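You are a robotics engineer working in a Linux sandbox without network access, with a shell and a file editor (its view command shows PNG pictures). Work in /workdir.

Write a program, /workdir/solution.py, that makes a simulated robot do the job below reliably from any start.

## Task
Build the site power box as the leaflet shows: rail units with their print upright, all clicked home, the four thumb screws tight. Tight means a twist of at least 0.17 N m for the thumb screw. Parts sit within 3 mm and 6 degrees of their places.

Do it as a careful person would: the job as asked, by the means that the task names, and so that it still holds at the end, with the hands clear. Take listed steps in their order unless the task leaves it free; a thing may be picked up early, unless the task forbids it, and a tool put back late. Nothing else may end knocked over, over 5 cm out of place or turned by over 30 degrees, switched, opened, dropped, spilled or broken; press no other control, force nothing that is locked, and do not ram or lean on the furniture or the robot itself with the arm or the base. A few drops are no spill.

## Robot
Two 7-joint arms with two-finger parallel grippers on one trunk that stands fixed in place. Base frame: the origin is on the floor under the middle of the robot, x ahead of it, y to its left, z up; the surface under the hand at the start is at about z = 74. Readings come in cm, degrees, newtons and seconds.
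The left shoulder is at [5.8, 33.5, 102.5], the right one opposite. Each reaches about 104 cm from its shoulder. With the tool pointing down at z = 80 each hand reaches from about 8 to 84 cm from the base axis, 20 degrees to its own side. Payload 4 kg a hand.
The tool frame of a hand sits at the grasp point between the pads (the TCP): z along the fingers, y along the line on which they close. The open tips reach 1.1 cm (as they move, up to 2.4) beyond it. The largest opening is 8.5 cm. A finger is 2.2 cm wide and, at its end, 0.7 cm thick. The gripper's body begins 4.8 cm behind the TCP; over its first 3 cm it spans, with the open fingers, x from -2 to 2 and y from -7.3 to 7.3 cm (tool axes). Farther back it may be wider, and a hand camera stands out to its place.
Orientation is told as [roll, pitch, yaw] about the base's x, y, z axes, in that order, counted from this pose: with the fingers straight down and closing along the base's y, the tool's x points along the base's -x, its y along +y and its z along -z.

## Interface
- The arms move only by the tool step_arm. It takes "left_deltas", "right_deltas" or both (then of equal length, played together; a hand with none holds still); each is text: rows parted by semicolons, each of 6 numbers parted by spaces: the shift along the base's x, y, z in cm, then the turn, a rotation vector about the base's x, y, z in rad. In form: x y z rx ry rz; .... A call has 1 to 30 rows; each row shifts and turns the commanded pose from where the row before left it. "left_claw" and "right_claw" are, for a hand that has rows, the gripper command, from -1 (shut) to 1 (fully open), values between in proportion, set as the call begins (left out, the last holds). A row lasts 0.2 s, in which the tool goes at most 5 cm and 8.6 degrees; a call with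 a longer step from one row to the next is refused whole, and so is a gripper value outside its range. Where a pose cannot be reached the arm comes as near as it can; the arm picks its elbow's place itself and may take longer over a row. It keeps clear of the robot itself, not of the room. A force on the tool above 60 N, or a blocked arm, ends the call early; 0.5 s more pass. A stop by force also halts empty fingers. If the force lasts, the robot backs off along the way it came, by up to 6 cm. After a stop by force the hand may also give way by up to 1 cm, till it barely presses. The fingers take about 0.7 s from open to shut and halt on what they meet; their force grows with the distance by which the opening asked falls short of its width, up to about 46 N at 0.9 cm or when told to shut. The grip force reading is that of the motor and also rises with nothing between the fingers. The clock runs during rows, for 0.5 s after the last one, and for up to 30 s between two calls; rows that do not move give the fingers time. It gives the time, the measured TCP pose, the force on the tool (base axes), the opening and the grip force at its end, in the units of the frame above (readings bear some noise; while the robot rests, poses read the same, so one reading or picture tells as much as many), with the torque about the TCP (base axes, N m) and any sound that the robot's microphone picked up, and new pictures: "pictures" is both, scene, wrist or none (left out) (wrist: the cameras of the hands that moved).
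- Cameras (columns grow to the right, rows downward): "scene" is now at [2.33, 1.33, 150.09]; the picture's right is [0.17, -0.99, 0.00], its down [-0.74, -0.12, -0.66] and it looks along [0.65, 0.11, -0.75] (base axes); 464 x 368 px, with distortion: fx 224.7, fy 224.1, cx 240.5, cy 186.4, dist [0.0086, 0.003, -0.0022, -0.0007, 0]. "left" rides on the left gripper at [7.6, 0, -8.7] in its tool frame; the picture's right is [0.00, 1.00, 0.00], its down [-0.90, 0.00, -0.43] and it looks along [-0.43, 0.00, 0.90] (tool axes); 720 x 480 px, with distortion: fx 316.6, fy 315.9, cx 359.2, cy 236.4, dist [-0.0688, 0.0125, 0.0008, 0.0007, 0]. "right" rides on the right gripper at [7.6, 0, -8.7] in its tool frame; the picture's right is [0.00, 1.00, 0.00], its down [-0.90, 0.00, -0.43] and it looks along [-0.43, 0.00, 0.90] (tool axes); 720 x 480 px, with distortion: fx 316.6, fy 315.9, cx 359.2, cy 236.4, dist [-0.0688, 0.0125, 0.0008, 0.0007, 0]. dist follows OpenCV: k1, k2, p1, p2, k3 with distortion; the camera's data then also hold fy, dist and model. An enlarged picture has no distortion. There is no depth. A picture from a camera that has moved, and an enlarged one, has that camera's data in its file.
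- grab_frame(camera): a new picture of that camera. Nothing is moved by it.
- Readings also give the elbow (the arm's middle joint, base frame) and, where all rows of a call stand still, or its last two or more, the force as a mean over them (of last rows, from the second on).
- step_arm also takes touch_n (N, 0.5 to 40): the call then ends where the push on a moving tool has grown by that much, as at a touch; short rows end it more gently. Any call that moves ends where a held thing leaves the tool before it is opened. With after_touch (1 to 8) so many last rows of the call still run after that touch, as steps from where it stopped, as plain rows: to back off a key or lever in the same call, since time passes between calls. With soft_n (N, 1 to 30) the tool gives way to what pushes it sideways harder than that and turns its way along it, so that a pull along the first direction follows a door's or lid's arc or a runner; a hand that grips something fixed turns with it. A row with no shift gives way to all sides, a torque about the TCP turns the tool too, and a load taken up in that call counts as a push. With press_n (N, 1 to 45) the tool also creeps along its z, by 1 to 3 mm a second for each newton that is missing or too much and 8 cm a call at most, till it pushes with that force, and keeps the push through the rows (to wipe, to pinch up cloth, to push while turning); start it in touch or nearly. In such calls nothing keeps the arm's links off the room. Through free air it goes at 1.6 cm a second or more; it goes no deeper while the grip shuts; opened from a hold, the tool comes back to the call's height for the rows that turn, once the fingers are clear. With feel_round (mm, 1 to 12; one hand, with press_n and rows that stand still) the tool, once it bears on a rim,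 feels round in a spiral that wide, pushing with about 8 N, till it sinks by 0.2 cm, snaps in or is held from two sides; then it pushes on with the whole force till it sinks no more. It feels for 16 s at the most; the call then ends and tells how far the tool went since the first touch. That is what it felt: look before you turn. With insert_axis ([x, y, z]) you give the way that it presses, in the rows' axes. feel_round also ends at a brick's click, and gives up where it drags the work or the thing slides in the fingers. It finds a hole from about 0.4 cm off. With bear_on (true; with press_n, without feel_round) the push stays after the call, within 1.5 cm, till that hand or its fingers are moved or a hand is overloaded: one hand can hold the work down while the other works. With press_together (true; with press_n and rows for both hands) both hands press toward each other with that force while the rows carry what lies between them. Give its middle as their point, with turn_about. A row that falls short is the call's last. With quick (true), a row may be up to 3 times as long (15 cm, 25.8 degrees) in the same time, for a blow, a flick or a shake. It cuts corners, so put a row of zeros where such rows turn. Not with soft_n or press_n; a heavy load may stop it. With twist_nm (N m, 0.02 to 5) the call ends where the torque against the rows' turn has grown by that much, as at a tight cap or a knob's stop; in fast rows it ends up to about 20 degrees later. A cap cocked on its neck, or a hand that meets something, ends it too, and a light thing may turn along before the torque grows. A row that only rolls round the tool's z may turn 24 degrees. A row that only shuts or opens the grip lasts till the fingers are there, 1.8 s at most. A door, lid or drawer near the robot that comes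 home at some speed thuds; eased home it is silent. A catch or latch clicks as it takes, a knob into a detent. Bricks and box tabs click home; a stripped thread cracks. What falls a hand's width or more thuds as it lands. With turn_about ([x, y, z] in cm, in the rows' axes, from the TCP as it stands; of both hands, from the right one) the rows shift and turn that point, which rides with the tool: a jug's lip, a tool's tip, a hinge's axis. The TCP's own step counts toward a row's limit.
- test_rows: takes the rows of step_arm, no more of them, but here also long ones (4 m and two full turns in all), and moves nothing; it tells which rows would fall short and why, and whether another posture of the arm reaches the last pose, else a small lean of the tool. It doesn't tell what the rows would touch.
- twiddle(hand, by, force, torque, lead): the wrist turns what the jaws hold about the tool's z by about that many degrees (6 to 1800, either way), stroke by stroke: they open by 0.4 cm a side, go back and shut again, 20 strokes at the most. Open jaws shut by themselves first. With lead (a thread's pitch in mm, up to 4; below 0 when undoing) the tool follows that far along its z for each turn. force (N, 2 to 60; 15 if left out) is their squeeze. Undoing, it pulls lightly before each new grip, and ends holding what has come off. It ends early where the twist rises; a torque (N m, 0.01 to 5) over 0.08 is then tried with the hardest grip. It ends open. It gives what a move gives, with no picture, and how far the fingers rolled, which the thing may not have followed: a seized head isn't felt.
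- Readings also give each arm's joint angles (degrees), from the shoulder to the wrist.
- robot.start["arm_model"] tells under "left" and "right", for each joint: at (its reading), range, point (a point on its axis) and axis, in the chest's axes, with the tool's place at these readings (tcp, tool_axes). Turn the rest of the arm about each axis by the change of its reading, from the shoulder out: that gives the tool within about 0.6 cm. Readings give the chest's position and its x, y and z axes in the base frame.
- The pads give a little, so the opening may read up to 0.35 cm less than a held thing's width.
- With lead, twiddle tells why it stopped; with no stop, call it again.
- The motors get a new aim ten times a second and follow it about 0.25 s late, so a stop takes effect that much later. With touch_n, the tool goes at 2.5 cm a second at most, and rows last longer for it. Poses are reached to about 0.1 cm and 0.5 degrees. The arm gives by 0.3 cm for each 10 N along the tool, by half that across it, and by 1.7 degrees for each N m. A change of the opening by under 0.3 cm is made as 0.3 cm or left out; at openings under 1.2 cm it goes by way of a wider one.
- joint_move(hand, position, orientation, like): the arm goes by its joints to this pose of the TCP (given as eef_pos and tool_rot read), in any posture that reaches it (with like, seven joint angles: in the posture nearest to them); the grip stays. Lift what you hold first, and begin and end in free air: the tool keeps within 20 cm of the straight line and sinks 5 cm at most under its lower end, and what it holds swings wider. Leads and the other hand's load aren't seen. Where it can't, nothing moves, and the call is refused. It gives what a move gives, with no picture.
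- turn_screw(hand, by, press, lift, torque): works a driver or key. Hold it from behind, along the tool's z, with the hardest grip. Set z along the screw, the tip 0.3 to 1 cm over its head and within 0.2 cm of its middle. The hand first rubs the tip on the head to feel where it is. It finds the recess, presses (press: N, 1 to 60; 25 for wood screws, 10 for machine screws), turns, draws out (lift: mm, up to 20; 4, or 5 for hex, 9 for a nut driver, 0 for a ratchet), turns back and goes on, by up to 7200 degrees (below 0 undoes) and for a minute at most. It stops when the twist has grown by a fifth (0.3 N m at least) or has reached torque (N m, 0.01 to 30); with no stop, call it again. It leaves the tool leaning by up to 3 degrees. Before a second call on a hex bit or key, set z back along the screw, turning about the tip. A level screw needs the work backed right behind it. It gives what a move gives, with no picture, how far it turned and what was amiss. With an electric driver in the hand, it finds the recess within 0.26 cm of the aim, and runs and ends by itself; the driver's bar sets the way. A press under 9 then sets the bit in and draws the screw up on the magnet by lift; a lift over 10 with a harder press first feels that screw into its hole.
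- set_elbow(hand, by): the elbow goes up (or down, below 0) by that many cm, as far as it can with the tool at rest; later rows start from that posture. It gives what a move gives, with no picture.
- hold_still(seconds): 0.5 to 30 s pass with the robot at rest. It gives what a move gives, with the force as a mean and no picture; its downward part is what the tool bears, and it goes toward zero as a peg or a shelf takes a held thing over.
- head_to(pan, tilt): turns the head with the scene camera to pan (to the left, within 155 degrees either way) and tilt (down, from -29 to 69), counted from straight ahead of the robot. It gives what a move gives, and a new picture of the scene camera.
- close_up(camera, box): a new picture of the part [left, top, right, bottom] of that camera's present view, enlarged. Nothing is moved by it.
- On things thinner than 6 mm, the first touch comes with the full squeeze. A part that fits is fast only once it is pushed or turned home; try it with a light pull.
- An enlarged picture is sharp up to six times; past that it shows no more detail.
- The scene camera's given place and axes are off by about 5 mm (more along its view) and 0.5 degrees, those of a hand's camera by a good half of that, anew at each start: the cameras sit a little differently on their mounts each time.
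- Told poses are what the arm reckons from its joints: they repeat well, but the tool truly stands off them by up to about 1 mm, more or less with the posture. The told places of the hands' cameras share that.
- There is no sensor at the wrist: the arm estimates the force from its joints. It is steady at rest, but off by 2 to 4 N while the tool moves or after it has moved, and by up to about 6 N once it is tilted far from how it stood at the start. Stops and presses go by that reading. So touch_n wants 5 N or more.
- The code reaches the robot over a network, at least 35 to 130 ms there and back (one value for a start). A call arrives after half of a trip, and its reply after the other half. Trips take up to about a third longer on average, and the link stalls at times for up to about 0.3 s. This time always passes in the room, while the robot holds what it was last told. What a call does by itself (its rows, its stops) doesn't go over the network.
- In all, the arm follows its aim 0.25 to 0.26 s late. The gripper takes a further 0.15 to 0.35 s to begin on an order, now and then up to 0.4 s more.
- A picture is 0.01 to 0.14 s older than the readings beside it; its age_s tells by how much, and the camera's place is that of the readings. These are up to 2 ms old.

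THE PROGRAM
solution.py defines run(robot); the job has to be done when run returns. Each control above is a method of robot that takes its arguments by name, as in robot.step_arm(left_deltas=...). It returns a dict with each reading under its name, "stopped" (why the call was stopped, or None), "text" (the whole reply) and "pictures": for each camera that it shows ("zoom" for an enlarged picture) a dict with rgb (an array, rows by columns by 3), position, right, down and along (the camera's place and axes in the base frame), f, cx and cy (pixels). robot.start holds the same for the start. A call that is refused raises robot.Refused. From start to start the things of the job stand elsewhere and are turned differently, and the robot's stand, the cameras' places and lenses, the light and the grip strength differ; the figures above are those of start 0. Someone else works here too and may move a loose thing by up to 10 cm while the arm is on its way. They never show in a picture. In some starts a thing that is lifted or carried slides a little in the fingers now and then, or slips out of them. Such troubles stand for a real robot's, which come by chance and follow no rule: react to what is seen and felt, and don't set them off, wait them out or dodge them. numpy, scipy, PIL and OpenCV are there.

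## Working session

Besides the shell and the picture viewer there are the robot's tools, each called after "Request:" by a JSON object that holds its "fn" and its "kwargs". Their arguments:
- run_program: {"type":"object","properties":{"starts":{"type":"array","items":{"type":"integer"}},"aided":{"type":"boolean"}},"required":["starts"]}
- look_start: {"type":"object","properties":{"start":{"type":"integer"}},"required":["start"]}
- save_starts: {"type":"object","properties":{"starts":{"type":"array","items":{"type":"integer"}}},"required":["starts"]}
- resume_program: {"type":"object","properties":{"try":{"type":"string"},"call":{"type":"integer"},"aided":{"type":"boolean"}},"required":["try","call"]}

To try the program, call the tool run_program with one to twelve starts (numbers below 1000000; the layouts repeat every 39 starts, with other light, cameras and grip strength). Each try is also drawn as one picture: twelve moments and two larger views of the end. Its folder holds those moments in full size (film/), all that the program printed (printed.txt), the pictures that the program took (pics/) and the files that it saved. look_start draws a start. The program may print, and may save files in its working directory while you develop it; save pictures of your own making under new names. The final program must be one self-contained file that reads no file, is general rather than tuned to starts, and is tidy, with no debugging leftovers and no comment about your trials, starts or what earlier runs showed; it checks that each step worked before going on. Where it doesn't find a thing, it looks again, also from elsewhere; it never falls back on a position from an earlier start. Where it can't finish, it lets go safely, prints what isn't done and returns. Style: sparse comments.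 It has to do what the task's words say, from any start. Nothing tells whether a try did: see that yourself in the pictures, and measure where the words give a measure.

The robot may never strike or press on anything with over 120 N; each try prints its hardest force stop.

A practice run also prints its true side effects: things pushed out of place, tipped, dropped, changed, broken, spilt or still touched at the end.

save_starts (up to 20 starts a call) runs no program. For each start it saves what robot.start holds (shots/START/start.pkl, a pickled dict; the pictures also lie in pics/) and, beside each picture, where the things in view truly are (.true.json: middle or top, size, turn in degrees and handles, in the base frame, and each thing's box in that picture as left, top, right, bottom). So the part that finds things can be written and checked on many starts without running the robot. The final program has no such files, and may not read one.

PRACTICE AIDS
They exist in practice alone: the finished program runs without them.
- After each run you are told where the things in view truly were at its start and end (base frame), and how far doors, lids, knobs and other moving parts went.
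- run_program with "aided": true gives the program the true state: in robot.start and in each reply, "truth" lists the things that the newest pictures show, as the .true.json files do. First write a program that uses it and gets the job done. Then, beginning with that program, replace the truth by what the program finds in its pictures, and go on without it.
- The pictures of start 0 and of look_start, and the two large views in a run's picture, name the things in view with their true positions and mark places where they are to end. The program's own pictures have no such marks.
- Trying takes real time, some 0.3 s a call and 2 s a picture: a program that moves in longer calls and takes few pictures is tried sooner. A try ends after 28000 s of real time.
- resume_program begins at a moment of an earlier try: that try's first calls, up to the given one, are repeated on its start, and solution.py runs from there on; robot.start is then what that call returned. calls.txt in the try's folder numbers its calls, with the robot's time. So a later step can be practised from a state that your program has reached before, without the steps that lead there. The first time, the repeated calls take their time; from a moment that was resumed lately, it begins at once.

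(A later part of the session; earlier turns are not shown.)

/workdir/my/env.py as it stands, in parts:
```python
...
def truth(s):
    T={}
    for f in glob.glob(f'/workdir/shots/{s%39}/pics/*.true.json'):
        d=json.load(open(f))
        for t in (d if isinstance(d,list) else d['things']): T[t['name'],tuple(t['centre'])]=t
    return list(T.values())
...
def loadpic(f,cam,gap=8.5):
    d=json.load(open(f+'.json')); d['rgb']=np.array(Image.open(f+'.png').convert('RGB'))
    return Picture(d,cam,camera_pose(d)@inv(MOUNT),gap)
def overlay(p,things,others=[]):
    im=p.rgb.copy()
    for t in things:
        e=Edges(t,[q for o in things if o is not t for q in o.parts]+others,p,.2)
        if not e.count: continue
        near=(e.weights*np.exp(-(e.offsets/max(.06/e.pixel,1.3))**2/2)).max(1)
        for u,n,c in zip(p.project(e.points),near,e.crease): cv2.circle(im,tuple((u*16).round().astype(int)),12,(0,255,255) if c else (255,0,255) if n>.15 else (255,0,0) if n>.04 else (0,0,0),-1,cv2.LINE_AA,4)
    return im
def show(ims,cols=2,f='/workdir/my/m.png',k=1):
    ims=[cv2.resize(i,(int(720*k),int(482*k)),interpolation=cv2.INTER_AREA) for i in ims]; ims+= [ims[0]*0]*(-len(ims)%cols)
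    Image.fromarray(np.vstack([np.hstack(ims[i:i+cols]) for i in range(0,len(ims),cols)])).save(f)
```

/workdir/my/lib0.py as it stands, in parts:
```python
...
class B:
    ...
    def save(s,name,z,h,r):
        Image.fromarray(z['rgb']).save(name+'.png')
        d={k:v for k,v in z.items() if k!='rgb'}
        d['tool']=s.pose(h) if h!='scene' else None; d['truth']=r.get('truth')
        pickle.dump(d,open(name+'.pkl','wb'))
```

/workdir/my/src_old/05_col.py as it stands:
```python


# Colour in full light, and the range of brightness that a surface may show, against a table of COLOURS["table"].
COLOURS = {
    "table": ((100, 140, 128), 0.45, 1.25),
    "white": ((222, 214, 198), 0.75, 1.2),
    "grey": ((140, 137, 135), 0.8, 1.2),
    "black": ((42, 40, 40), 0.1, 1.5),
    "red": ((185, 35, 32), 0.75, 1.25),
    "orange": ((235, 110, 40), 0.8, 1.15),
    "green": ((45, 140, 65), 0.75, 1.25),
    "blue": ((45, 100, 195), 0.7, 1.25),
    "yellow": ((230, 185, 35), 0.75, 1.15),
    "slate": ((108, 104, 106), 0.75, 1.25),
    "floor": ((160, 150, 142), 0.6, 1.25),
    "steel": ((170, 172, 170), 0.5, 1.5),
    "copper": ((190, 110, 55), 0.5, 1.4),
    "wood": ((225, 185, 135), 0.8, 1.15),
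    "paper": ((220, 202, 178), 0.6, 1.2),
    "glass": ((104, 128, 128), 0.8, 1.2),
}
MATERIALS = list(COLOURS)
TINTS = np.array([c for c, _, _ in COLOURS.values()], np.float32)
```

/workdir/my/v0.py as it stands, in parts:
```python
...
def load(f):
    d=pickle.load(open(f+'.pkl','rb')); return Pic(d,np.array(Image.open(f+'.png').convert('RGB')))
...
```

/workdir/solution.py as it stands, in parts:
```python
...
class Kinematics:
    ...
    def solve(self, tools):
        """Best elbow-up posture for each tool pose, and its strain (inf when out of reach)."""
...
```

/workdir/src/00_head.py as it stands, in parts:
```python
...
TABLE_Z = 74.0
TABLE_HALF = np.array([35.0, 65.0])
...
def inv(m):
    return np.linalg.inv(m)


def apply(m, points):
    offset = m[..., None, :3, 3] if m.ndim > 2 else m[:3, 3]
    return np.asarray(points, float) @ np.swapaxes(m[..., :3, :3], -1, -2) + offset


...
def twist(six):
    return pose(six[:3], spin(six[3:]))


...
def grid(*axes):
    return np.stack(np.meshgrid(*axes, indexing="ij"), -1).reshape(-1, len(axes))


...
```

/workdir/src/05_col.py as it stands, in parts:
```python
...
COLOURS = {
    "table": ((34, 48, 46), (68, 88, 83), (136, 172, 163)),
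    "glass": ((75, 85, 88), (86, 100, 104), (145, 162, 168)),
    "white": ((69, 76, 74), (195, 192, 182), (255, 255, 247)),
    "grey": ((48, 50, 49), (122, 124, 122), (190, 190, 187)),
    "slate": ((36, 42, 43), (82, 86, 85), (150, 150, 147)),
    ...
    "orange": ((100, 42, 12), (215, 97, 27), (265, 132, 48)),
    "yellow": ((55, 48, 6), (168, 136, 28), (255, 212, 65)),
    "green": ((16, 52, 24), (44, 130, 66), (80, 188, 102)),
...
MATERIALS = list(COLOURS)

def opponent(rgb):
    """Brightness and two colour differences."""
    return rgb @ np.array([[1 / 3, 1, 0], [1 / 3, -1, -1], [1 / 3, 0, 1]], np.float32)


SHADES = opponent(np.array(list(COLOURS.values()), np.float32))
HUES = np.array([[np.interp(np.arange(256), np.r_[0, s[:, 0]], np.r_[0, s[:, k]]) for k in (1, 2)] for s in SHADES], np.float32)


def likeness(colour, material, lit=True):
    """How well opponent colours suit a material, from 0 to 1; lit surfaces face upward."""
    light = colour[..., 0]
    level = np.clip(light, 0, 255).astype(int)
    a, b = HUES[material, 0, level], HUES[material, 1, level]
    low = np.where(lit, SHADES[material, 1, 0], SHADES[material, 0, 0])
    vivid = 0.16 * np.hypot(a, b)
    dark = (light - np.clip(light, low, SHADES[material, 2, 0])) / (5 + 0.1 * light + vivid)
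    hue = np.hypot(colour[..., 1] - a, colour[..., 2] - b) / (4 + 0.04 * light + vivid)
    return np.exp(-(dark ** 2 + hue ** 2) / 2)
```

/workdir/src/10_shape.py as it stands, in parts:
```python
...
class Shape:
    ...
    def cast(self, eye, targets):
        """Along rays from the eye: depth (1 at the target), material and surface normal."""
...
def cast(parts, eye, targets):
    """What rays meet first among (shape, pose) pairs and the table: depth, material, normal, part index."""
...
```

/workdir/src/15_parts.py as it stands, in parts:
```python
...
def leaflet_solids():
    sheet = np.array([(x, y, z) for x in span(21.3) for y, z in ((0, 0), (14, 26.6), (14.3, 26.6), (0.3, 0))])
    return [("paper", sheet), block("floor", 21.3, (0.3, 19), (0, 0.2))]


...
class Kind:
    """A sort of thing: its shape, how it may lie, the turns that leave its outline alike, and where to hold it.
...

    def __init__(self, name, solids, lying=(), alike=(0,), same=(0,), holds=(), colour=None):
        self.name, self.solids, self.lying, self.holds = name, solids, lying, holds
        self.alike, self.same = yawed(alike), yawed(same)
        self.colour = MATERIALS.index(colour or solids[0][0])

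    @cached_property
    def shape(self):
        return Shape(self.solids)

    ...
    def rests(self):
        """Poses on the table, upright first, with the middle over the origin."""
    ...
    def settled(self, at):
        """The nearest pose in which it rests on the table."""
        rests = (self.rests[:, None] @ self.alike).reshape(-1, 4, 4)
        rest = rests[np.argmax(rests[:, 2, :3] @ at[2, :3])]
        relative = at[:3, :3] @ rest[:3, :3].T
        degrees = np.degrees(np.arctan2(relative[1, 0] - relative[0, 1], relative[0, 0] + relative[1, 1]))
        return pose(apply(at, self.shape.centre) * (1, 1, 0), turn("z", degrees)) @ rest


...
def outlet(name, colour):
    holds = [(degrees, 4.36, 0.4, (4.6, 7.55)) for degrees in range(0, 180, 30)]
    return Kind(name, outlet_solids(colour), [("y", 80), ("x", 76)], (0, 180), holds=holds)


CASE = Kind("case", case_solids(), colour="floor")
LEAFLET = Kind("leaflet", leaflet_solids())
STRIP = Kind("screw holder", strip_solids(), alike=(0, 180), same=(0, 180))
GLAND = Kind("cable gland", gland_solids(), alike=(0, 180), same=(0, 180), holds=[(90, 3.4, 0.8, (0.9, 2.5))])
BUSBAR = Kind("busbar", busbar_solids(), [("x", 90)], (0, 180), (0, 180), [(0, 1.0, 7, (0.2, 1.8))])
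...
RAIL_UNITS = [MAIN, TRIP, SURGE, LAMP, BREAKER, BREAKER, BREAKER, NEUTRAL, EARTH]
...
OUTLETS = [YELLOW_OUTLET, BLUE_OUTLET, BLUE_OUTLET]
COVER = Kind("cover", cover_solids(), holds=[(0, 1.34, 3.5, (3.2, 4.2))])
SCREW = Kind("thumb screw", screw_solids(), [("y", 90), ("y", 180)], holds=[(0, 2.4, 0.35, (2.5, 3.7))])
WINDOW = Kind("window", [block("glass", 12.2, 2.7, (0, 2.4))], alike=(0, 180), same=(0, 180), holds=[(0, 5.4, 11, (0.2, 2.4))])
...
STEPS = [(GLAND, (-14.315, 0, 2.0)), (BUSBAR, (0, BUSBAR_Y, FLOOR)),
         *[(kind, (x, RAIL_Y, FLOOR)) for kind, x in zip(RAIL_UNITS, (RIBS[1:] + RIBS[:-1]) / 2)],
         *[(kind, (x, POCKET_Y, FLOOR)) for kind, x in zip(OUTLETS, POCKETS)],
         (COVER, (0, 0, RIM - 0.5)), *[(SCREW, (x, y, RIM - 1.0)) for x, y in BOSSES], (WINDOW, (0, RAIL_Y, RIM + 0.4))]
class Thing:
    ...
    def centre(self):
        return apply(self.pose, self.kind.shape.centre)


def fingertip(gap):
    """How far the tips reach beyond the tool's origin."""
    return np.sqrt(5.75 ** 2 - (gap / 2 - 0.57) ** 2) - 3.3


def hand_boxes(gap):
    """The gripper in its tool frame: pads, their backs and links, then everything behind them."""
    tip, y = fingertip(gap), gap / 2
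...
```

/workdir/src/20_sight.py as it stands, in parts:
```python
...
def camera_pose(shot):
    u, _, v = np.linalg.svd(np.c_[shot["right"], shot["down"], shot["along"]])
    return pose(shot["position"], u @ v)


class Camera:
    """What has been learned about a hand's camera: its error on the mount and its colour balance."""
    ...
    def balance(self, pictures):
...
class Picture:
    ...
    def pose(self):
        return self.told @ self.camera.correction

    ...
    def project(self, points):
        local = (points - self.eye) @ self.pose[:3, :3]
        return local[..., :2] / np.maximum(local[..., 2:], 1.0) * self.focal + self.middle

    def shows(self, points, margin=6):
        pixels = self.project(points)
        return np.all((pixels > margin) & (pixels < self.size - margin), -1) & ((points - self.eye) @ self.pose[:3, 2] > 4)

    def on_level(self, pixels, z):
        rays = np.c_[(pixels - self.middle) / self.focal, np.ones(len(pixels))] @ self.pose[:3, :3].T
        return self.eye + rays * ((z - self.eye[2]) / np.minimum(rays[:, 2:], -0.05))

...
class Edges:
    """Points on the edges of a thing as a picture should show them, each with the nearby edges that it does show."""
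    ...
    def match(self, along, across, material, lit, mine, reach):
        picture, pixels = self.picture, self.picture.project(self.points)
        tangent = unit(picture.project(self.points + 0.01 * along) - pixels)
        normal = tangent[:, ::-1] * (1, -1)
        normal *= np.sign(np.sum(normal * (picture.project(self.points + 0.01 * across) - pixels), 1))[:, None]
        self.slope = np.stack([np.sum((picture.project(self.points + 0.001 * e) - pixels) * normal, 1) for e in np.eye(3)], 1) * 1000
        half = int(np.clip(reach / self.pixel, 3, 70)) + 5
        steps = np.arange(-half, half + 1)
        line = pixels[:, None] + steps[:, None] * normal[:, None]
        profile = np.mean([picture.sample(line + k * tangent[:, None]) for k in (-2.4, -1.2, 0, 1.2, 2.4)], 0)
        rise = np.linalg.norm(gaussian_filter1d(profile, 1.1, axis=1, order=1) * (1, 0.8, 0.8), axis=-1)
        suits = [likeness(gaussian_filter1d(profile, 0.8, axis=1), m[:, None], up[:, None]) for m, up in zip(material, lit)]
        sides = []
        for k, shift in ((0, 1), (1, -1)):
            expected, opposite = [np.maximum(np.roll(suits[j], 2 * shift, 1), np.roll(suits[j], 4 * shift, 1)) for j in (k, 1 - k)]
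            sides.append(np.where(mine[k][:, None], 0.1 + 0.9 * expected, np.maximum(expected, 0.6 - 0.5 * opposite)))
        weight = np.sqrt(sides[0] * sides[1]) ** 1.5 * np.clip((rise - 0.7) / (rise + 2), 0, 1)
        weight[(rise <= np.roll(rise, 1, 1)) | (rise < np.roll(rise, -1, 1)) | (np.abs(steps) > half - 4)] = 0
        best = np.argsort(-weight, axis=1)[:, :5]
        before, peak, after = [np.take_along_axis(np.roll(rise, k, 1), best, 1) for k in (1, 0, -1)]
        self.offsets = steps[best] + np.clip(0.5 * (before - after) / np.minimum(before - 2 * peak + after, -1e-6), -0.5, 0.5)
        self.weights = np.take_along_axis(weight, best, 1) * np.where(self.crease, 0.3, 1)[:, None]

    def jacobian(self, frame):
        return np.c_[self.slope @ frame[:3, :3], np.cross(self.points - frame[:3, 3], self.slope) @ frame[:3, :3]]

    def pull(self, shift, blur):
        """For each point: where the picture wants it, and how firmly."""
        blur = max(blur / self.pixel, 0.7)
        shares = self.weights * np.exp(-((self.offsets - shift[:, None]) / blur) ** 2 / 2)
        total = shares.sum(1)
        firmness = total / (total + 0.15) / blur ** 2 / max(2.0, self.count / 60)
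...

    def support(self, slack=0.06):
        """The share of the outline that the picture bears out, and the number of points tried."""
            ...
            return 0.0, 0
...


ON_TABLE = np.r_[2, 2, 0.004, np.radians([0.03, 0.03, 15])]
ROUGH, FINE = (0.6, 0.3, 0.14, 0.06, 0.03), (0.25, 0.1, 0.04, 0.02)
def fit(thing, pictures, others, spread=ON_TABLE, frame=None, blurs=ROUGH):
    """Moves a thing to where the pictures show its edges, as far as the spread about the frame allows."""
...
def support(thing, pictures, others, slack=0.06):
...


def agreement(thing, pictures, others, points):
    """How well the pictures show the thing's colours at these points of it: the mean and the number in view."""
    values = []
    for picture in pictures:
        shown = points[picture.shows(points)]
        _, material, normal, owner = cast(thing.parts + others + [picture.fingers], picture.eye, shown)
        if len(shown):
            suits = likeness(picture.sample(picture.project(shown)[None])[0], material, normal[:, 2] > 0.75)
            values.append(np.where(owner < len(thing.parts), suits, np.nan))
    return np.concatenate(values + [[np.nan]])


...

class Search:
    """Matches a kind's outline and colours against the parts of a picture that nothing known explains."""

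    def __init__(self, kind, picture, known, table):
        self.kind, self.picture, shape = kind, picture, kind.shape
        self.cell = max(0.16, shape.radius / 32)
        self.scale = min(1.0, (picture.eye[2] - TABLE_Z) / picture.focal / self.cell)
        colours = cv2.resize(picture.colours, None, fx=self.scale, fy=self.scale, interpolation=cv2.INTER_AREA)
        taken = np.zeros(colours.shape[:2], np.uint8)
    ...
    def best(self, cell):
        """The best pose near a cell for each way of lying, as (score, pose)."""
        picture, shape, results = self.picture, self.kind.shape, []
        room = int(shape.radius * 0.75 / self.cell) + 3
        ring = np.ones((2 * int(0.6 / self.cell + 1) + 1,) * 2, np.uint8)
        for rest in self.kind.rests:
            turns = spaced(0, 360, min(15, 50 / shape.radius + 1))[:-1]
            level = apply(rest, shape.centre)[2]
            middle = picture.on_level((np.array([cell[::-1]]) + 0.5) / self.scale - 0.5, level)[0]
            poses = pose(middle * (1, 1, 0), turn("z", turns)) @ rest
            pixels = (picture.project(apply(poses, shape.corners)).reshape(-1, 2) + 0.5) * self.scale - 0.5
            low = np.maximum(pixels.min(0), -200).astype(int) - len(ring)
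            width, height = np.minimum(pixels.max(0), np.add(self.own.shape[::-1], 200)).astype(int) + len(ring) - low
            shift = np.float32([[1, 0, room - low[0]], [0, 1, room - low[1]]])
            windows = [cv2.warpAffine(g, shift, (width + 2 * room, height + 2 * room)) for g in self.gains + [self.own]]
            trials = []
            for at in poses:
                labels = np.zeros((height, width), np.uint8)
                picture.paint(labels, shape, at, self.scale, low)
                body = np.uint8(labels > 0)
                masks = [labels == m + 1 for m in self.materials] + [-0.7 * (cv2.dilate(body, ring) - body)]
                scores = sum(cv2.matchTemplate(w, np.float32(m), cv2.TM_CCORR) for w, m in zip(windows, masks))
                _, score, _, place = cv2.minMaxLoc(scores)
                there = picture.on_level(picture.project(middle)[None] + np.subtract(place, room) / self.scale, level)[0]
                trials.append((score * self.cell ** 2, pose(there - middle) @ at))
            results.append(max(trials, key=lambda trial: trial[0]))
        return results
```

View /workdir/my/m.png

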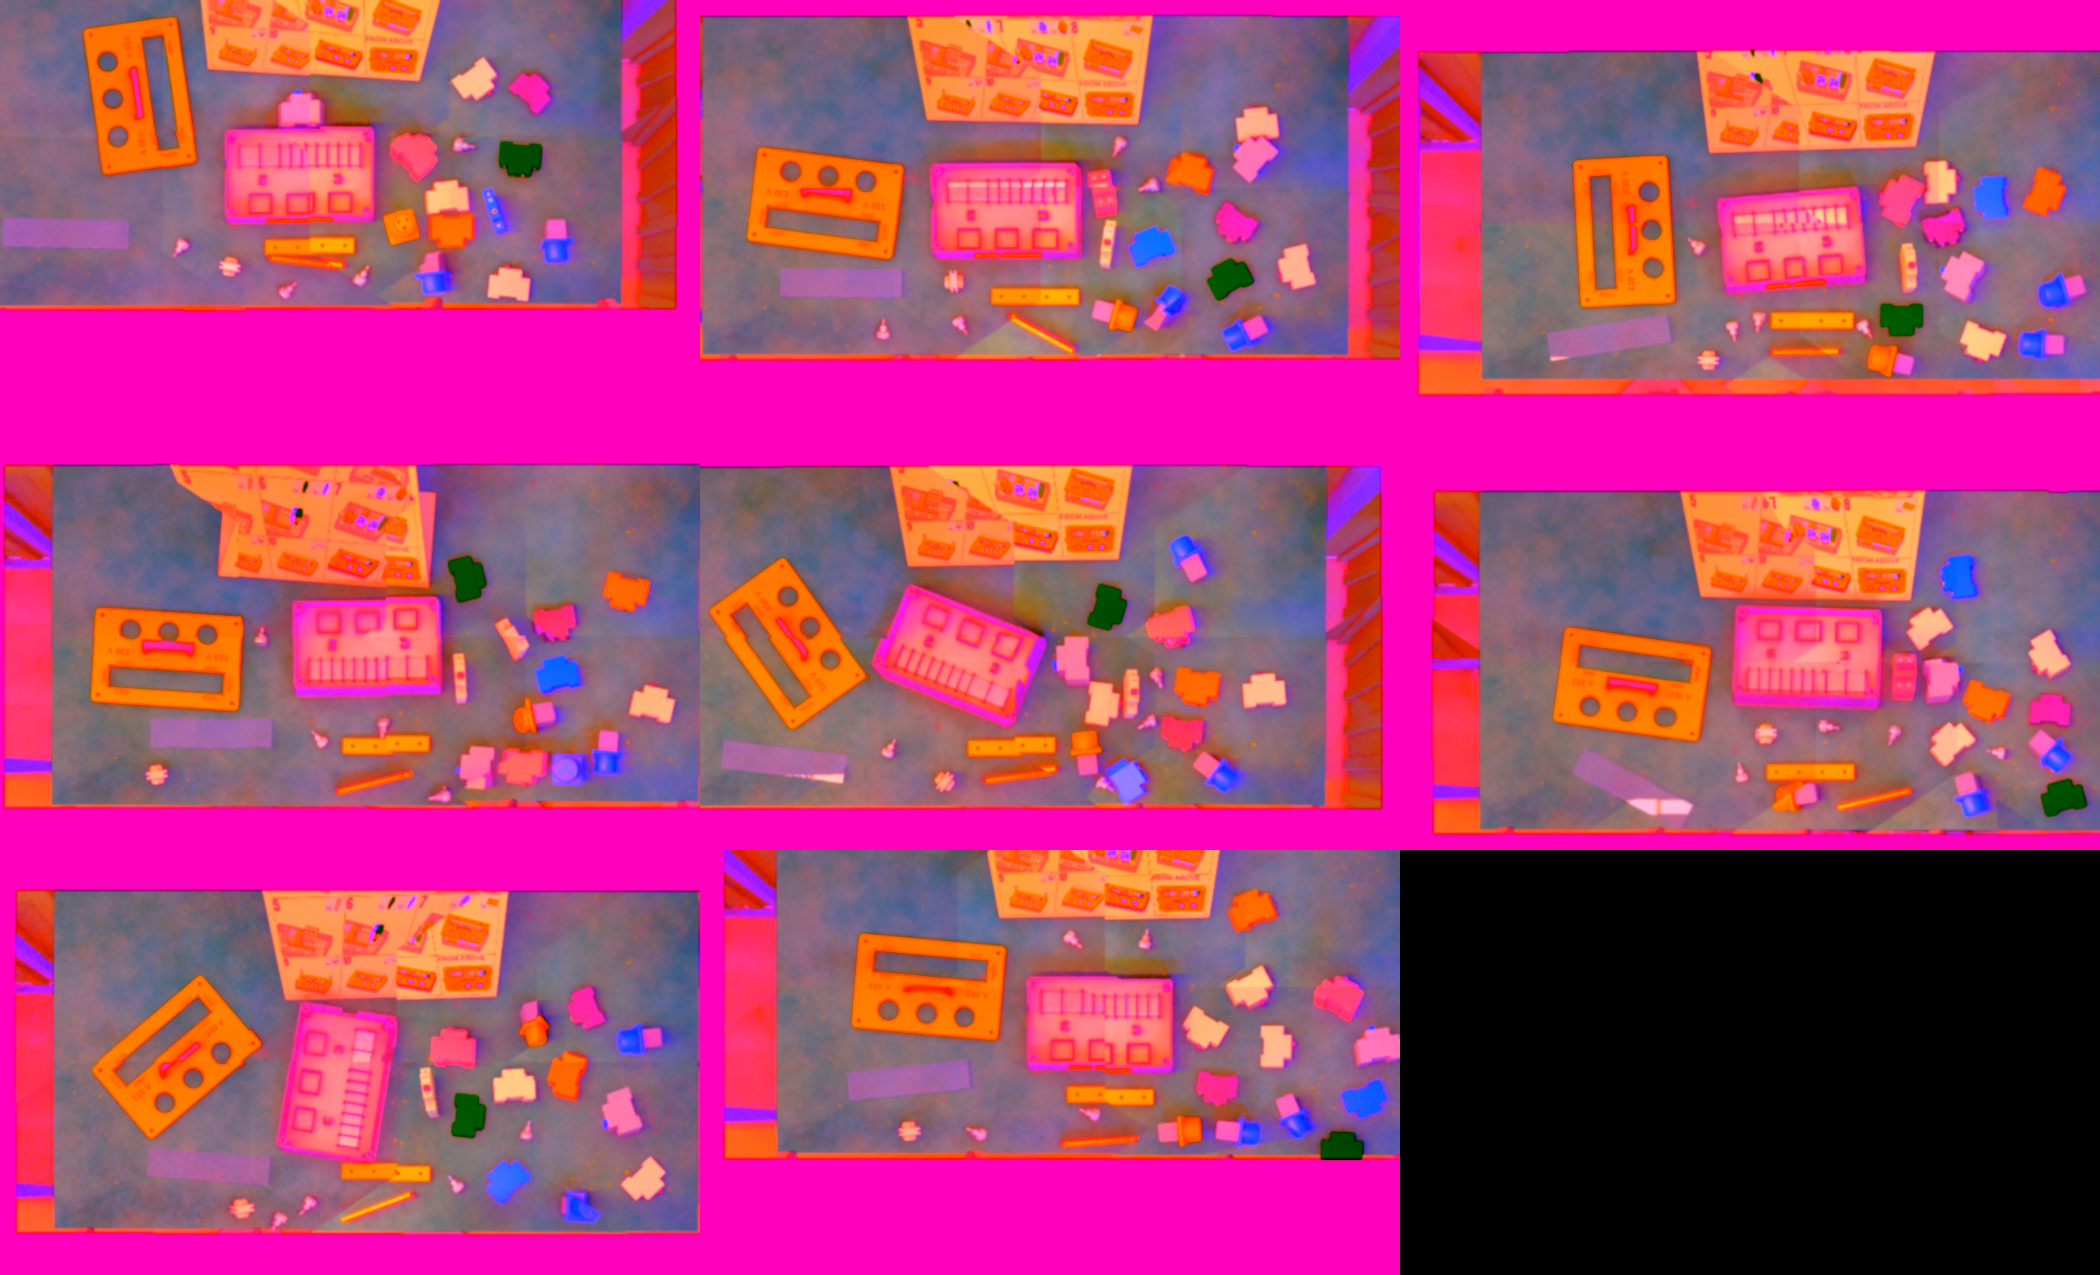

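```bash
cd /workdir; cat > my/p5.py <<'E'
exec(open('/workdir/my/env.py').read())
D=np.load('/workdir/my/col.npy')
for mi,m in enumerate(MATERIALS):
    for nm,d in (('top',D[(D[:,3]==mi)&(D[:,4]>.75)]),('side',D[(D[:,3]==mi)&(D[:,4]<.75)])):
        if len(d)<50: continue
        lv=np.clip(d[:,0],0,255).astype(int); ra,rb=d[:,1]-HUES[mi,0,lv],d[:,2]-HUES[mi,1,lv]; w,g=ra-rb,-(ra+rb)/2
        W,G=HUES[mi,0,lv]-HUES[mi,1,lv],-(HUES[mi,0,lv]+HUES[mi,1,lv])/2
        print('%-7s%-5s L %3.0f W %4.0f G %4.0f'%(m,nm,np.median(d[:,0]),np.median(W),np.median(G)),' warm',np.percentile(w,[2.5,16,50,84,97.5]).round(0),' green',np.percentile(g,[2.5,16,50,84,97.5]).round(0))
E
python my/p5.py
```

```text
table  top   L 127 W  -22 G   18  warm [-13.  -7.  -2.   4.  25.]  green [-11.  -1.   1.   3.   6.]
white  top   L 232 W   10 G    4  warm [-8. -3.  2.  7. 11.]  green [-3. -1.  1.  2.  4.]
white  side  L 118 W    2 G    4  warm [-18.  -7.   1.  16.  19.]  green [-3. -1.  2.  5.  8.]
grey   top   L 155 W    1 G    2  warm [-8. -4. -1.  3.  9.]  green [-3. -1.  0.  1.  2.]
grey   side  L  78 W   -1 G    2  warm [-18. -11.  -3.   3.   7.]  green [-2.  0.  2.  4.  6.]
slate  top   L 119 W    0 G    2  warm [-6. -4. -0.  5.  8.]  green [-3. -2. -1.  0.  1.]
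slate  side  L  67 W   -5 G    2  warm [-10.  -5.   2.   6.   8.]  green [-2. -1.  1.  2.  5.]
black  top   L  44 W    3 G    0  warm [-6. -4. -2.  3.  6.]  green [-2. -1. -0.  1.  2.]
black  side  L  32 W    2 G    0  warm [-10.  -6.  -2.   1.  12.]  green [-2. -1.  0.  2.  5.]
floor  top   L 150 W   15 G    3  warm [-19.  -6.   3.  12. 112.]  green [-6. -2. -0.  3. 24.]
steel  top   L 171 W    1 G    1  warm [-8.  0.  3.  8. 14.]  green [-3. -0.  1.  4.  6.]
paper  side  L 165 W   28 G    2  warm [-46. -13.  -2.   6. 115.]  green [-9. -0.  2.  5. 26.]
wood   top   L 188 W   78 G    8  warm [-20.  -6.   0.   6.  10.]  green [-3. -1.  1.  3.  9.]
red    top   L 101 W  154 G  -70  warm [-108.  -24.   -3.   17.   22.]  green [-11.  -8.  -1.  11.  52.]
red    side  L  46 W   73 G  -33  warm [-55. -27. -12.   3.  13.]  green [-6. -1.  5. 13. 28.]
orange top   L 130 W  201 G  -24  warm [-36. -17.   6.  18.  27.]  green [-5. -3. -1.  2.  4.]
orange side  L  77 W  130 G  -18  warm [-130.  -24.   -7.    3.   12.]  green [-5. -3.  0.  2. 27.]
yellow top   L 153 W  171 G   47  warm [-52. -28.  -8.  11.  25.]  green [-15.  -9.  -3.   3.  17.]
yellow side  L  94 W  120 G   33  warm [-44.  -9.  15.  37.  61.]  green [-8. -2.  8. 16. 30.]
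green  top   L 102 W  -22 G   86  warm [-12.  -6.  -2.   2.   8.]  green [-16.  -8.   1.   7.  10.]
green  side  L  44 W  -12 G   44  warm [-5. -4. -1.  2.  9.]  green [-55.  -8.  -2.   1.  10.]
blue   top   L 122 W -129 G  -17  warm [-34. -26.  -9.  21.  41.]  green [-5. -3. -2. -0.  1.]
blue   side  L  76 W  -93 G  -14  warm [-10.  -7.  -1.   7.  27.]  green [-2. -1.  2.  4.  8.]
```

```bash
cd /workdir; python - <<'E'
s=open('src/05_col.py').read()
a=s.index('def opponent'); 
s=s[:a]+'''def opponent(rgb):
    """Brightness, warmth and greenness."""
    return rgb @ np.array([[1 / 3, 1, -0.5], [1 / 3, 0, 1], [1 / 3, -1, -0.5]], np.float32)


SHADES = opponent(np.array(list(COLOURS.values()), np.float32))
HUES = np.array([[np.interp(np.arange(256), np.r_[0, s[:, 0]], np.r_[0, s[:, k]]) for k in (1, 2)] for s in SHADES], np.float32)


def likeness(colour, material, lit=True):
    """How well opponent colours suit a material, from 0 to 1; lit surfaces face upward."""
    light = colour[..., 0]
    level = np.clip(light, 0, 255).astype(int)
    warm, green = HUES[material, 0, level], HUES[material, 1, level]
    vivid, very_green = np.abs(warm), np.maximum(np.abs(green) - 14, 0)
    low = np.where(lit, SHADES[material, 1, 0], SHADES[material, 0, 0])
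    errors = [(light - np.clip(light, low, SHADES[material, 2, 0])) / (5 + 0.1 * light + 0.12 * vivid + 0.2 * very_green),
              (colour[..., 1] - warm) / (7 + 0.03 * light + 0.17 * vivid),
              (colour[..., 2] - green) / (2.6 + 0.01 * light + 0.035 * vivid + 0.2 * very_green)]
    return np.exp(-sum(e ** 2 for e in errors) / 2)
'''
s=s.replace('"glass": ((75, 85, 88), (86, 100, 104), (145, 162, 168))','"glass": ((60, 73, 74), (76, 92, 94), (143, 173, 176))')
s=s.replace('"table": ((34, 48, 46), (68, 88, 83), (136, 172, 163))','"table": ((34, 48, 46), (67, 88, 83), (134, 173, 164))')
s=s.replace('"white": ((69, 76, 74),','"white": ((70, 78, 74),').replace('"grey": ((48, 50, 49),','"grey": ((47, 51, 50),')
s=s.replace('"yellow": ((55, 48, 6), (168, 136, 28), (255, 212, 65))','"yellow": ((55, 48, 6), (168, 137, 22), (255, 210, 65))')
open('src/05_col.py','w').write(s)

s=open('src/20_sight.py').read()
s=s.replace("* (1, 0.8, 0.8), axis=-1)","* (1, 0.55, 1.3), axis=-1)")
s=s.replace('''    def on_level(self, pixels, z):
        rays = np.c_[(pixels - self.middle) / self.focal, np.ones(len(pixels))] @ self.pose[:3, :3].T
''','''    def rays(self, pixels):
        return np.c_[(pixels - self.middle) / self.focal, np.ones(len(pixels))] @ self.pose[:3, :3].T

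    def on_level(self, pixels, z):
        rays = self.rays(pixels)
''')
a=s.index('def agreement'); b=s.index('class Search')
s=s[:a]+'''def covering(thing, picture, count):
    """About count pixels over a thing's box in a picture, and the area that each stands for."""
    corners = picture.project(apply(thing.pose, thing.kind.shape.corners))
    low, high = corners.min(0), corners.max(0)
    step = np.sqrt(np.prod(high - low) / count)
    return grid(*[np.arange(a, b, step) for a, b in zip(low, high)]), (step * np.linalg.norm(thing.centre - picture.eye) / picture.focal) ** 2


def compare(thing, others, picture, pixels):
    """At each pixel: the material expected, how well the colour suits it, and whether the thing itself should show."""
    _, material, normal, owner = cast(thing.parts + others + [picture.fingers], picture.eye, picture.eye + 20 * picture.rays(pixels))
    inside = np.all((pixels > 3) & (pixels < picture.size - 4), -1)
    suits = likeness(picture.sample(pixels[None])[0], material, normal[:, 2] > 0.75)
    return material, suits * inside, inside & (owner >= 0) & (owner < len(thing.parts))


def exposure(thing, picture, others):
    """The share of a thing that a picture should show."""
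    if not picture.shows(apply(thing.pose, thing.kind.shape.corners), -100).any():
        return 0.0
    pixels, _ = covering(thing, picture, 300)
    whole = cast(thing.parts, picture.eye, picture.eye + 20 * picture.rays(pixels))[3] >= 0
    return compare(thing, others, picture, pixels)[2].sum() / max(whole.sum(), 1)


def judge(thing, pictures, others, slack=0.1):
    """How well outline and colours in the pictures bear out a thing's pose, from 0 to 1."""
    found = [compare(thing, others, p, covering(thing, p, 400)[0]) for p in pictures]
    suits = np.concatenate([np.minimum(suits[shown] / 0.4, 1) for _, suits, shown in found])
    return support(thing, pictures, others, slack)[0] * np.sqrt(suits.sum() / max(len(suits), 1))


def orient(thing, pictures, others):
    """Turns a thing to the one of its lookalike poses whose lever, dot or holes show; tells by how many cm2 it leads."""
    twins = [Thing(thing.kind, thing.pose @ by) for by in thing.kind.alike]
    scores = np.zeros(len(twins))
    for picture in pictures:
        pixels, area = covering(thing, picture, 6000)
        materials, suits, _ = map(np.array, zip(*[compare(twin, others, picture, pixels) for twin in twins]))
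        marks = np.isin(materials, thing.kind.marks).any(0) & (materials != materials[0]).any(0)
        scores += np.minimum(suits[:, marks] / 0.4, 1).sum(1) * area
    thing.pose = twins[scores.argmax()].pose
    return scores.max() - np.sort(scores)[-2]


def calibrate(pictures, things, others):
    """Finds the cameras' errors on their mounts from several views of things on the table."""
    cameras = list(dict.fromkeys(p.camera for p in pictures))
    mount_error, arm_error = np.r_[[0.35] * 3, [0.006] * 3], np.r_[[0.04] * 3, [0.0006] * 3]
    unknowns = cameras + pictures + things
    spread = np.concatenate([mount_error] * len(cameras) + [arm_error] * len(pictures) + [ON_TABLE] * len(things))
    starts = [c.correction for c in cameras] + [p.told for p in pictures] + [t.pose for t in things]
    frames, state = {t: pose(t.centre) for t in things}, np.zeros(len(spread))
    for blur in (0.7, 0.45, 0.25, 0.12, 0.06, 0.03):
        views, step = [], np.zeros(len(spread))
        for picture, thing in itertools.product(pictures, things):
            if picture.shows(thing.centre, -100):
                e = Edges(thing, others + [part for t in things if t is not thing for part in t.parts], picture, 2.5 * blur)
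                if e.count:
                    columns = np.concatenate([6 * unknowns.index(u) + np.arange(6) for u in (picture.camera, picture, thing)])
                    views.append((e, columns, np.c_[-np.tile(e.jacobian(picture.pose), 2), e.jacobian(frames[thing])]))
        for sharpening in (1, 1, 0.8, 0.6):
            stiffness, force = np.diag(spread ** -2.0), -state / spread ** 2
            for e, columns, j in views:
                wanted, firmness = e.pull(j @ step[columns], blur * sharpening)
                stiffness[np.ix_(columns, columns)] += j.T @ (j * firmness[:, None])
                force[columns] += j.T @ (firmness * wanted)
            step = np.linalg.solve(stiffness, force)
        state += step
        for unknown, start, six in zip(unknowns, starts, state.reshape(-1, 6)):
            if unknown in cameras:
                unknown.correction = start @ twist(six)
            elif unknown in pictures:
                unknown.told = start @ twist(six)
            else:
                unknown.pose = unknown.kind.settled(frames[unknown] @ twist(six) @ inv(frames[unknown]) @ start)


'''+s[b:]
s=s.replace("for rest in self.kind.rests:\n            turns","for rest in self.kind.rests[self.kind is SCREW:]:\n            turns")
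open('src/20_sight.py','w').write(s)

s=open('src/15_parts.py').read()
s=s.replace('''        self.colour = MATERIALS.index(colour or solids[0][0])
''','''        self.colour = MATERIALS.index(colour or solids[0][0])
        self.marks = [MATERIALS.index(solids[-1][0])]
''')
s=s.replace('''[("y", 80), ("x", 76)], (0, 180), holds=holds)''','''[("y", 80), ("x", 76)], (0, 180, 90, 270), holds=holds)''')
s=s.replace("rests = (self.rests[:, None] @ self.alike).reshape(-1, 4, 4)","rests = (self.rests[:, None] @ self.alike[:2]).reshape(-1, 4, 4)")
s=s.replace('''        return apply(self.pose, self.kind.shape.centre)
''','''        return apply(self.pose, self.kind.shape.centre)

    @property
    def footprint(self):
        return cv2.convexHull(np.float32(apply(self.pose, self.kind.shape.corners)[:, :2]))

    def overlaps(self, other):
        a, b = self.footprint, other.footprint
        return cv2.intersectConvexConvex(a, b)[0] > 0.25 * min(cv2.contourArea(a), cv2.contourArea(b))
''')
open('src/15_parts.py','w').write(s)
E
cat > src/30_scene.py <<'E'


# ---------------------------------------------------------------- the table and what is on it

LARGE = [[CASE], [COVER], [LEAFLET], [STRIP]]
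SMALL = [OUTLETS + RAIL_UNITS, [BUSBAR, GLAND], [WINDOW], [SCREW]]
CONVINCING = 0.55


def table_middle(shot):
    """Finds the teal table top in the head camera's picture."""
    xs, ys = np.arange(0, 141.0), np.arange(-110, 111.0)
    points = apply(inv(camera_pose(shot)), grid(xs, ys, [TABLE_Z]))
    lens = np.array([[shot["f"], 0, shot["cx"]], [0, shot["fy"], shot["cy"]], [0, 0, 1.0]])
    pixels = cv2.projectPoints(points, np.zeros(3), np.zeros(3), lens, np.array(shot["dist"], float))[0]
    light = np.log(cv2.remap(np.asarray(shot["rgb"]), np.float32(pixels.reshape(len(xs), len(ys), 2)), None, cv2.INTER_LINEAR) + 5.0)
    hue = light[..., 1:] - light[..., :1]
    sample = hue[35:95, 60:170].reshape(-1, 2)
    sample = sample[(sample[:, 0] > 0.12) & (sample[:, 0] > sample[:, 1] - 0.15)]
    teal = np.exp(-(np.linalg.norm(hue - np.median(sample[sample[:, 1] > np.median(sample[:, 1])], 0), axis=-1) / 0.15) ** 4)
    cover = cv2.boxFilter(teal, -1, tuple(int(v) for v in 2 * TABLE_HALF[::-1]), borderType=cv2.BORDER_CONSTANT)
    i, j = np.unravel_index(cover.argmax(), cover.shape)
    return np.array([xs[i], ys[j]]) - 0.5


class Scene:
    """What is believed about the things on the table; a thing without a pose is lost."""

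    def __init__(self, table):
        self.table, self.case = table, Thing(CASE)
        self.things = [self.case, Thing(LEAFLET), Thing(STRIP)] + [Thing(kind) for kind, _ in STEPS]

    @property
    def known(self):
        return [t for t in self.things if t.pose is not None]

    @property
    def lost(self):
        return [t for t in self.things if t.pose is None]

    def parts(self, *but):
        return [part for t in self.known if t not in but for part in t.parts]

    def guesses(self, kind, count, pictures, single):
        """Fitted poses of a kind among what the pictures leave unexplained, as (merit, thing)."""
        known, chosen, results = self.parts(), [], []
        searches = [Search(kind, picture, known, self.table) for picture in pictures]
        spots = [(amount * (1 - 0.4 * np.abs(2 * np.divide(cell, s.own.shape) - 1).max() ** 4), k, cell)
                 for k, s in enumerate(searches) for amount, cell in s.spots(count + 3)]
        for _, k, cell in sorted(spots, reverse=True):
            place = searches[k].places[cell]
            if len(chosen) < 2 * count + 3 and sum(np.linalg.norm(place - other) < 0.7 * kind.shape.radius for other in chosen) < 2:
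                chosen.append(place)
                for score, at in searches[k].best(cell):
                    guess = Thing(kind, at)
                    if score > 0 and np.all(np.abs(guess.centre[:2] - self.table) < TABLE_HALF + 2):
                        fit(guess, [pictures[k]], known)
                        shares = [exposure(guess, p, known) if p is pictures[k] or not single else 0 for p in pictures]
                        views = [p for p, share in zip(pictures, shares) if share > 0.3]
                        if views:
                            fit(guess, views, known, blurs=FINE)
                            results.append((judge(guess, views, known) * min(1, 0.4 + max(shares)), guess))
        return results

    def search(self, pictures, groups=(*LARGE, *SMALL), single=False):
        """Looks for lost things, large ones first, and takes the most convincing guesses first."""
        for group in groups:
            for least in (0.72, CONVINCING, CONVINCING):
                wanted = [t.kind for t in self.lost if t.kind in group]
                guesses = [g for kind in dict.fromkeys(wanted) for g in self.guesses(kind, wanted.count(kind), pictures, single)]
                for merit, guess in sorted(guesses, key=lambda g: -g[0]):
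                    thing = next((t for t in self.lost if t.kind is guess.kind), None)
                    if thing and merit > least * guess.kind.plainness and not any(guess.overlaps(t) for t in self.known):
                        thing.pose, thing.merit = guess.kind.settled(guess.pose), merit
E
python - <<'E'
s=open('/workdir/src/15_parts.py').read()
s=s.replace("holds=(), colour=None):","holds=(), colour=None, plainness=1.0):").replace("self.name, self.solids, self.lying, self.holds = name, solids, lying, holds","self.name, self.solids, self.lying, self.holds, self.plainness = name, solids, lying, holds, plainness")
s=s.replace('Kind("leaflet", leaflet_solids())','Kind("leaflet", leaflet_solids(), plainness=0.6)')
open('/workdir/src/15_parts.py','w').write(s)
E
cat > my/p1.py <<'E'
import sys
exec(open('/workdir/my/env.py').read())
def survey(s,run='008'):
    z=sorted(glob.glob(f'/workdir/runs/{run}_start{s}/pics/*_zoom.png')); cams=[Camera(),Camera()]
    pics=[loadpic(f[:-4],cams[i//4]) for i,f in enumerate(z)]
    for i,c in enumerate(cams): c.balance(pics[4*i:4*i+4])
    table=np.array([float(v) for v in open(f'/workdir/runs/{run}_start{s}/printed.txt').readline().split()[1:3]])
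    t0=time.time(); S=Scene(table); S.search(pics,LARGE,True); t1=time.time()
    calibrate(pics,[t for t in S.known if t.kind is not LEAFLET],[]); S.search(pics); tr=truth(s); out=[]
    for t in S.known:
        d=min(tr,key=lambda q:np.linalg.norm(q['centre']-t.centre)); e=np.linalg.norm(d['centre']-t.centre)
        intr=t.kind not in(LEAFLET,STRIP,WINDOW,SCREW)
        out.append('%s %.2f%s'%(t.kind.name[:7],t.merit,(' BAD %.1f'%e if e>.45 or abs(t.pose[2,2]-np.cos(np.radians(d['tilt'])))>.15 else '') if intr else ' u%.0f'%t.pose[2,2]*(t.kind is SCREW)))
    print(s,'t %.0f %.0f'%(t1-t0,time.time()-t1),'LOST',[t.kind.name for t in S.lost],'|',', '.join(out))
    return pics,S
if __name__=='__main__':
    for s in sys.argv[1:]:
        pics,S=survey(int(s)); pickle.dump([(t.kind.name,t.pose) for t in S.things],open(f'/workdir/my/lab{s}.pkl','wb'))
    show([overlay(pics[i],S.known) for i in (0,2,3,4,6,7)],3,k=.95)
E
export OMP_NUM_THREADS=1 OPENBLAS_NUM_THREADS=1; (python my/p1.py 0 7 10 16 > /tmp/a.txt 2>&1 & python my/p1.py 21 27 38 3 > /tmp/b.txt 2>&1; wait); cat /tmp/a.txt /tmp/b.txt
```

```text
0 t 8 24 LOST ['busbar', 'thumb screw', 'thumb screw', 'thumb screw'] | case 0.95, leaflet 0.51, screw h 0.92, cable g 0.91, main sw 0.66, earth l 0.72, surge a 0.74, supply  0.78, circuit 0.85, circuit 0.80, circuit 0.63, neutral 0.87, earth b 0.87, yellow  0.83, blue ou 0.84, blue ou 0.81, cover 0.92, thumb s 0.57 u0, window 0.86
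7 t 13 34 LOST ['busbar', 'thumb screw'] | case 0.91, leaflet 0.34, screw h 0.99, cable g 0.90, main sw 0.76, earth l 0.63, surge a 0.94, supply  0.77, circuit 0.86, circuit 0.81, circuit 0.73, neutral 0.83, earth b 0.92, yellow  0.74, blue ou 0.89, blue ou 0.83, cover 0.92, thumb s 0.61 u0, thumb s 0.59 u0, thumb s 0.55 u0, window 0.89
10 t 8 22 LOST ['busbar', 'thumb screw', 'thumb screw', 'thumb screw', 'thumb screw'] | case 0.92, leaflet 0.66, screw h 0.99, cable g 0.96, main sw 0.57, earth l 0.83, surge a 0.88, supply  0.83, circuit 0.89, circuit 0.87, circuit 0.84, neutral 0.84, earth b 0.86, yellow  0.79, blue ou 0.82, blue ou 0.80, cover 0.77, window 0.86
16 t 12 42 LOST ['leaflet', 'cable gland', 'busbar', 'circuit breaker', 'thumb screw', 'thumb screw', 'thumb screw'] | case 0.92, screw h 0.99, main sw 0.65, earth l 0.66, surge a 0.81, supply  0.79, circuit 0.87, circuit 0.69, neutral 0.76, earth b 0.84, yellow  0.85, blue ou 0.75, blue ou 0.75, cover 0.91, thumb s 0.61 u0, window 0.78
21 t 8 28 LOST ['busbar', 'thumb screw', 'thumb screw', 'thumb screw', 'thumb screw'] | case 0.90, leaflet 0.54, screw h 0.93, cable g 0.79, main sw 0.63, earth l 0.70, surge a 0.73, supply  0.85, circuit 0.84, circuit 0.77, circuit 0.76, neutral 0.82, earth b 0.96, yellow  0.75, blue ou 0.81, blue ou 0.71, cover 0.89, window 0.58
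27 t 8 39 LOST ['busbar', 'earth leakage trip', 'thumb screw', 'thumb screw', 'thumb screw', 'thumb screw'] | case 0.94, leaflet 0.51, screw h 0.99, cable g 0.86, main sw 0.78, surge a 0.62, supply  0.67, circuit 0.86, circuit 0.80, circuit 0.70, neutral 0.66, earth b 0.78, yellow  0.56, blue ou 0.73, blue ou 0.62, cover 0.93, window 0.95
38 t 12 23 LOST ['busbar', 'thumb screw', 'thumb screw', 'thumb screw'] | case 0.90, leaflet 0.54, screw h 0.99, cable g 0.90, main sw 0.76, earth l 0.75, surge a 0.89, supply  0.84, circuit 0.79, circuit 0.78, circuit 0.77, neutral 0.90, earth b 0.91, yellow  0.77, blue ou 0.83, blue ou 0.81, cover 0.83, thumb s 0.61 u0, window 0.88
3 t 7 27 LOST ['busbar', 'thumb screw', 'thumb screw'] | case 0.90, leaflet 0.54, screw h 0.98, cable g 0.87, main sw 0.72, earth l 0.74, surge a 0.88, supply  0.73, circuit 0.85, circuit 0.83, circuit 0.77, neutral 0.77, earth b 0.89, yellow  0.77, blue ou 0.83, blue ou 0.70, cover 0.91, thumb s 0.60 u0, thumb s 0.60 u-1, window 0.93
```

```bash
cd /workdir; cat > my/p6.py <<'E'
import sys
exec(open('/workdir/my/env.py').read())
KN={k.name:k for k in [CASE,LEAFLET,STRIP]+[k for k,_ in STEPS]}
def load(s):
    z=sorted(glob.glob(f'/workdir/runs/008_start{s}/pics/*_zoom.png')); cams=[Camera(),Camera()]
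    pics=[loadpic(f[:-4],cams[i//4]) for i,f in enumerate(z)]
    for i,c in enumerate(cams): c.balance(pics[4*i:4*i+4])
    S=Scene(np.array([float(v) for v in open(f'/workdir/runs/008_start{s}/printed.txt').readline().split()[1:3]]))
    for t,(n,p) in zip(S.things,pickle.load(open(f'/workdir/my/lab{s}.pkl','rb'))): t.pose=p
    calibrate(pics,[t for t in S.known if t.kind in (CASE,COVER,STRIP)],[])
    return pics,S
def crop(p,t,others,r,k=4,sz=300):
    c=p.project(t.centre); M=np.float32([[sz/2/r,0,sz/2-c[0]*sz/2/r],[0,sz/2/r,sz/2-c[1]*sz/2/r]]); im=cv2.warpAffine(p.rgb,M,(sz,sz),flags=cv2.INTER_CUBIC)
    e=Edges(t,others,p,.3)
    if e.count:
        near=(e.weights*np.exp(-(e.offsets/max(.1/e.pixel,1.3))**2/2)).max(1)
        for u,n,cr in zip(p.project(e.points)@M[:,:2].T+M[:,2],near,e.crease): cv2.circle(im,tuple((u*16).round().astype(int)),22,(0,255,255) if cr else (255,0,255) if n>.2 else (255,255,0) if n>.08 else (255,0,0),-1,cv2.LINE_AA,4)
    return im
def tile(ims,cols):
    ims=ims+[ims[0]*0]*(-len(ims)%cols); Image.fromarray(np.vstack([np.hstack(ims[i:i+cols]) for i in range(0,len(ims),cols)])).save('/workdir/my/m.png')
if __name__=='__main__':
  ims=[]
  for s in (3,21):
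    pics,S=load(s)
    for kind,n,r in ((BUSBAR,1,90),(SCREW,3,35)):
        g=sorted(S.guesses(kind,n,pics,False),key=lambda g:-g[0]); print([round(x[0],2) for x in g])
        for m,t in g[:n]:
            for p in [p for p in pics if exposure(t,p,S.parts())>.5][:2]: ims.append(crop(p,t,S.parts(),r))
    for t in S.known:
        if t.kind in (MAIN,TRIP):
            for p in [p for p in pics if exposure(t,p,S.parts(t))>.5][:2]: ims.append(crop(p,t,S.parts(t),80))
  tile(ims,6)
E
python my/p6.py
```

```text
[np.float64(0.44)]
[np.float64(0.5), np.float64(0.5), np.float64(0.42), np.float64(0.42), np.float64(0.15), np.float64(0.14), np.float64(0.13), np.float64(0.12), np.float64(0.12), np.float64(0.09), np.float64(0.08), np.float64(0.08), np.float64(0.08), np.float64(0.07), np.float64(0.06)]
[np.float64(0.35)]
[np.float64(0.55), np.float64(0.47), np.float64(0.47), np.float64(0.45), np.float64(0.43), np.float64(0.41), np.float64(0.18), np.float64(0.18), np.float64(0.17), np.float64(0.16), np.float64(0.13), np.float64(0.11), np.float64(0.11), np.float64(0.1), np.float64(0.1), np.float64(0.08), np.float64(0.08), np.float64(0.07)]
```

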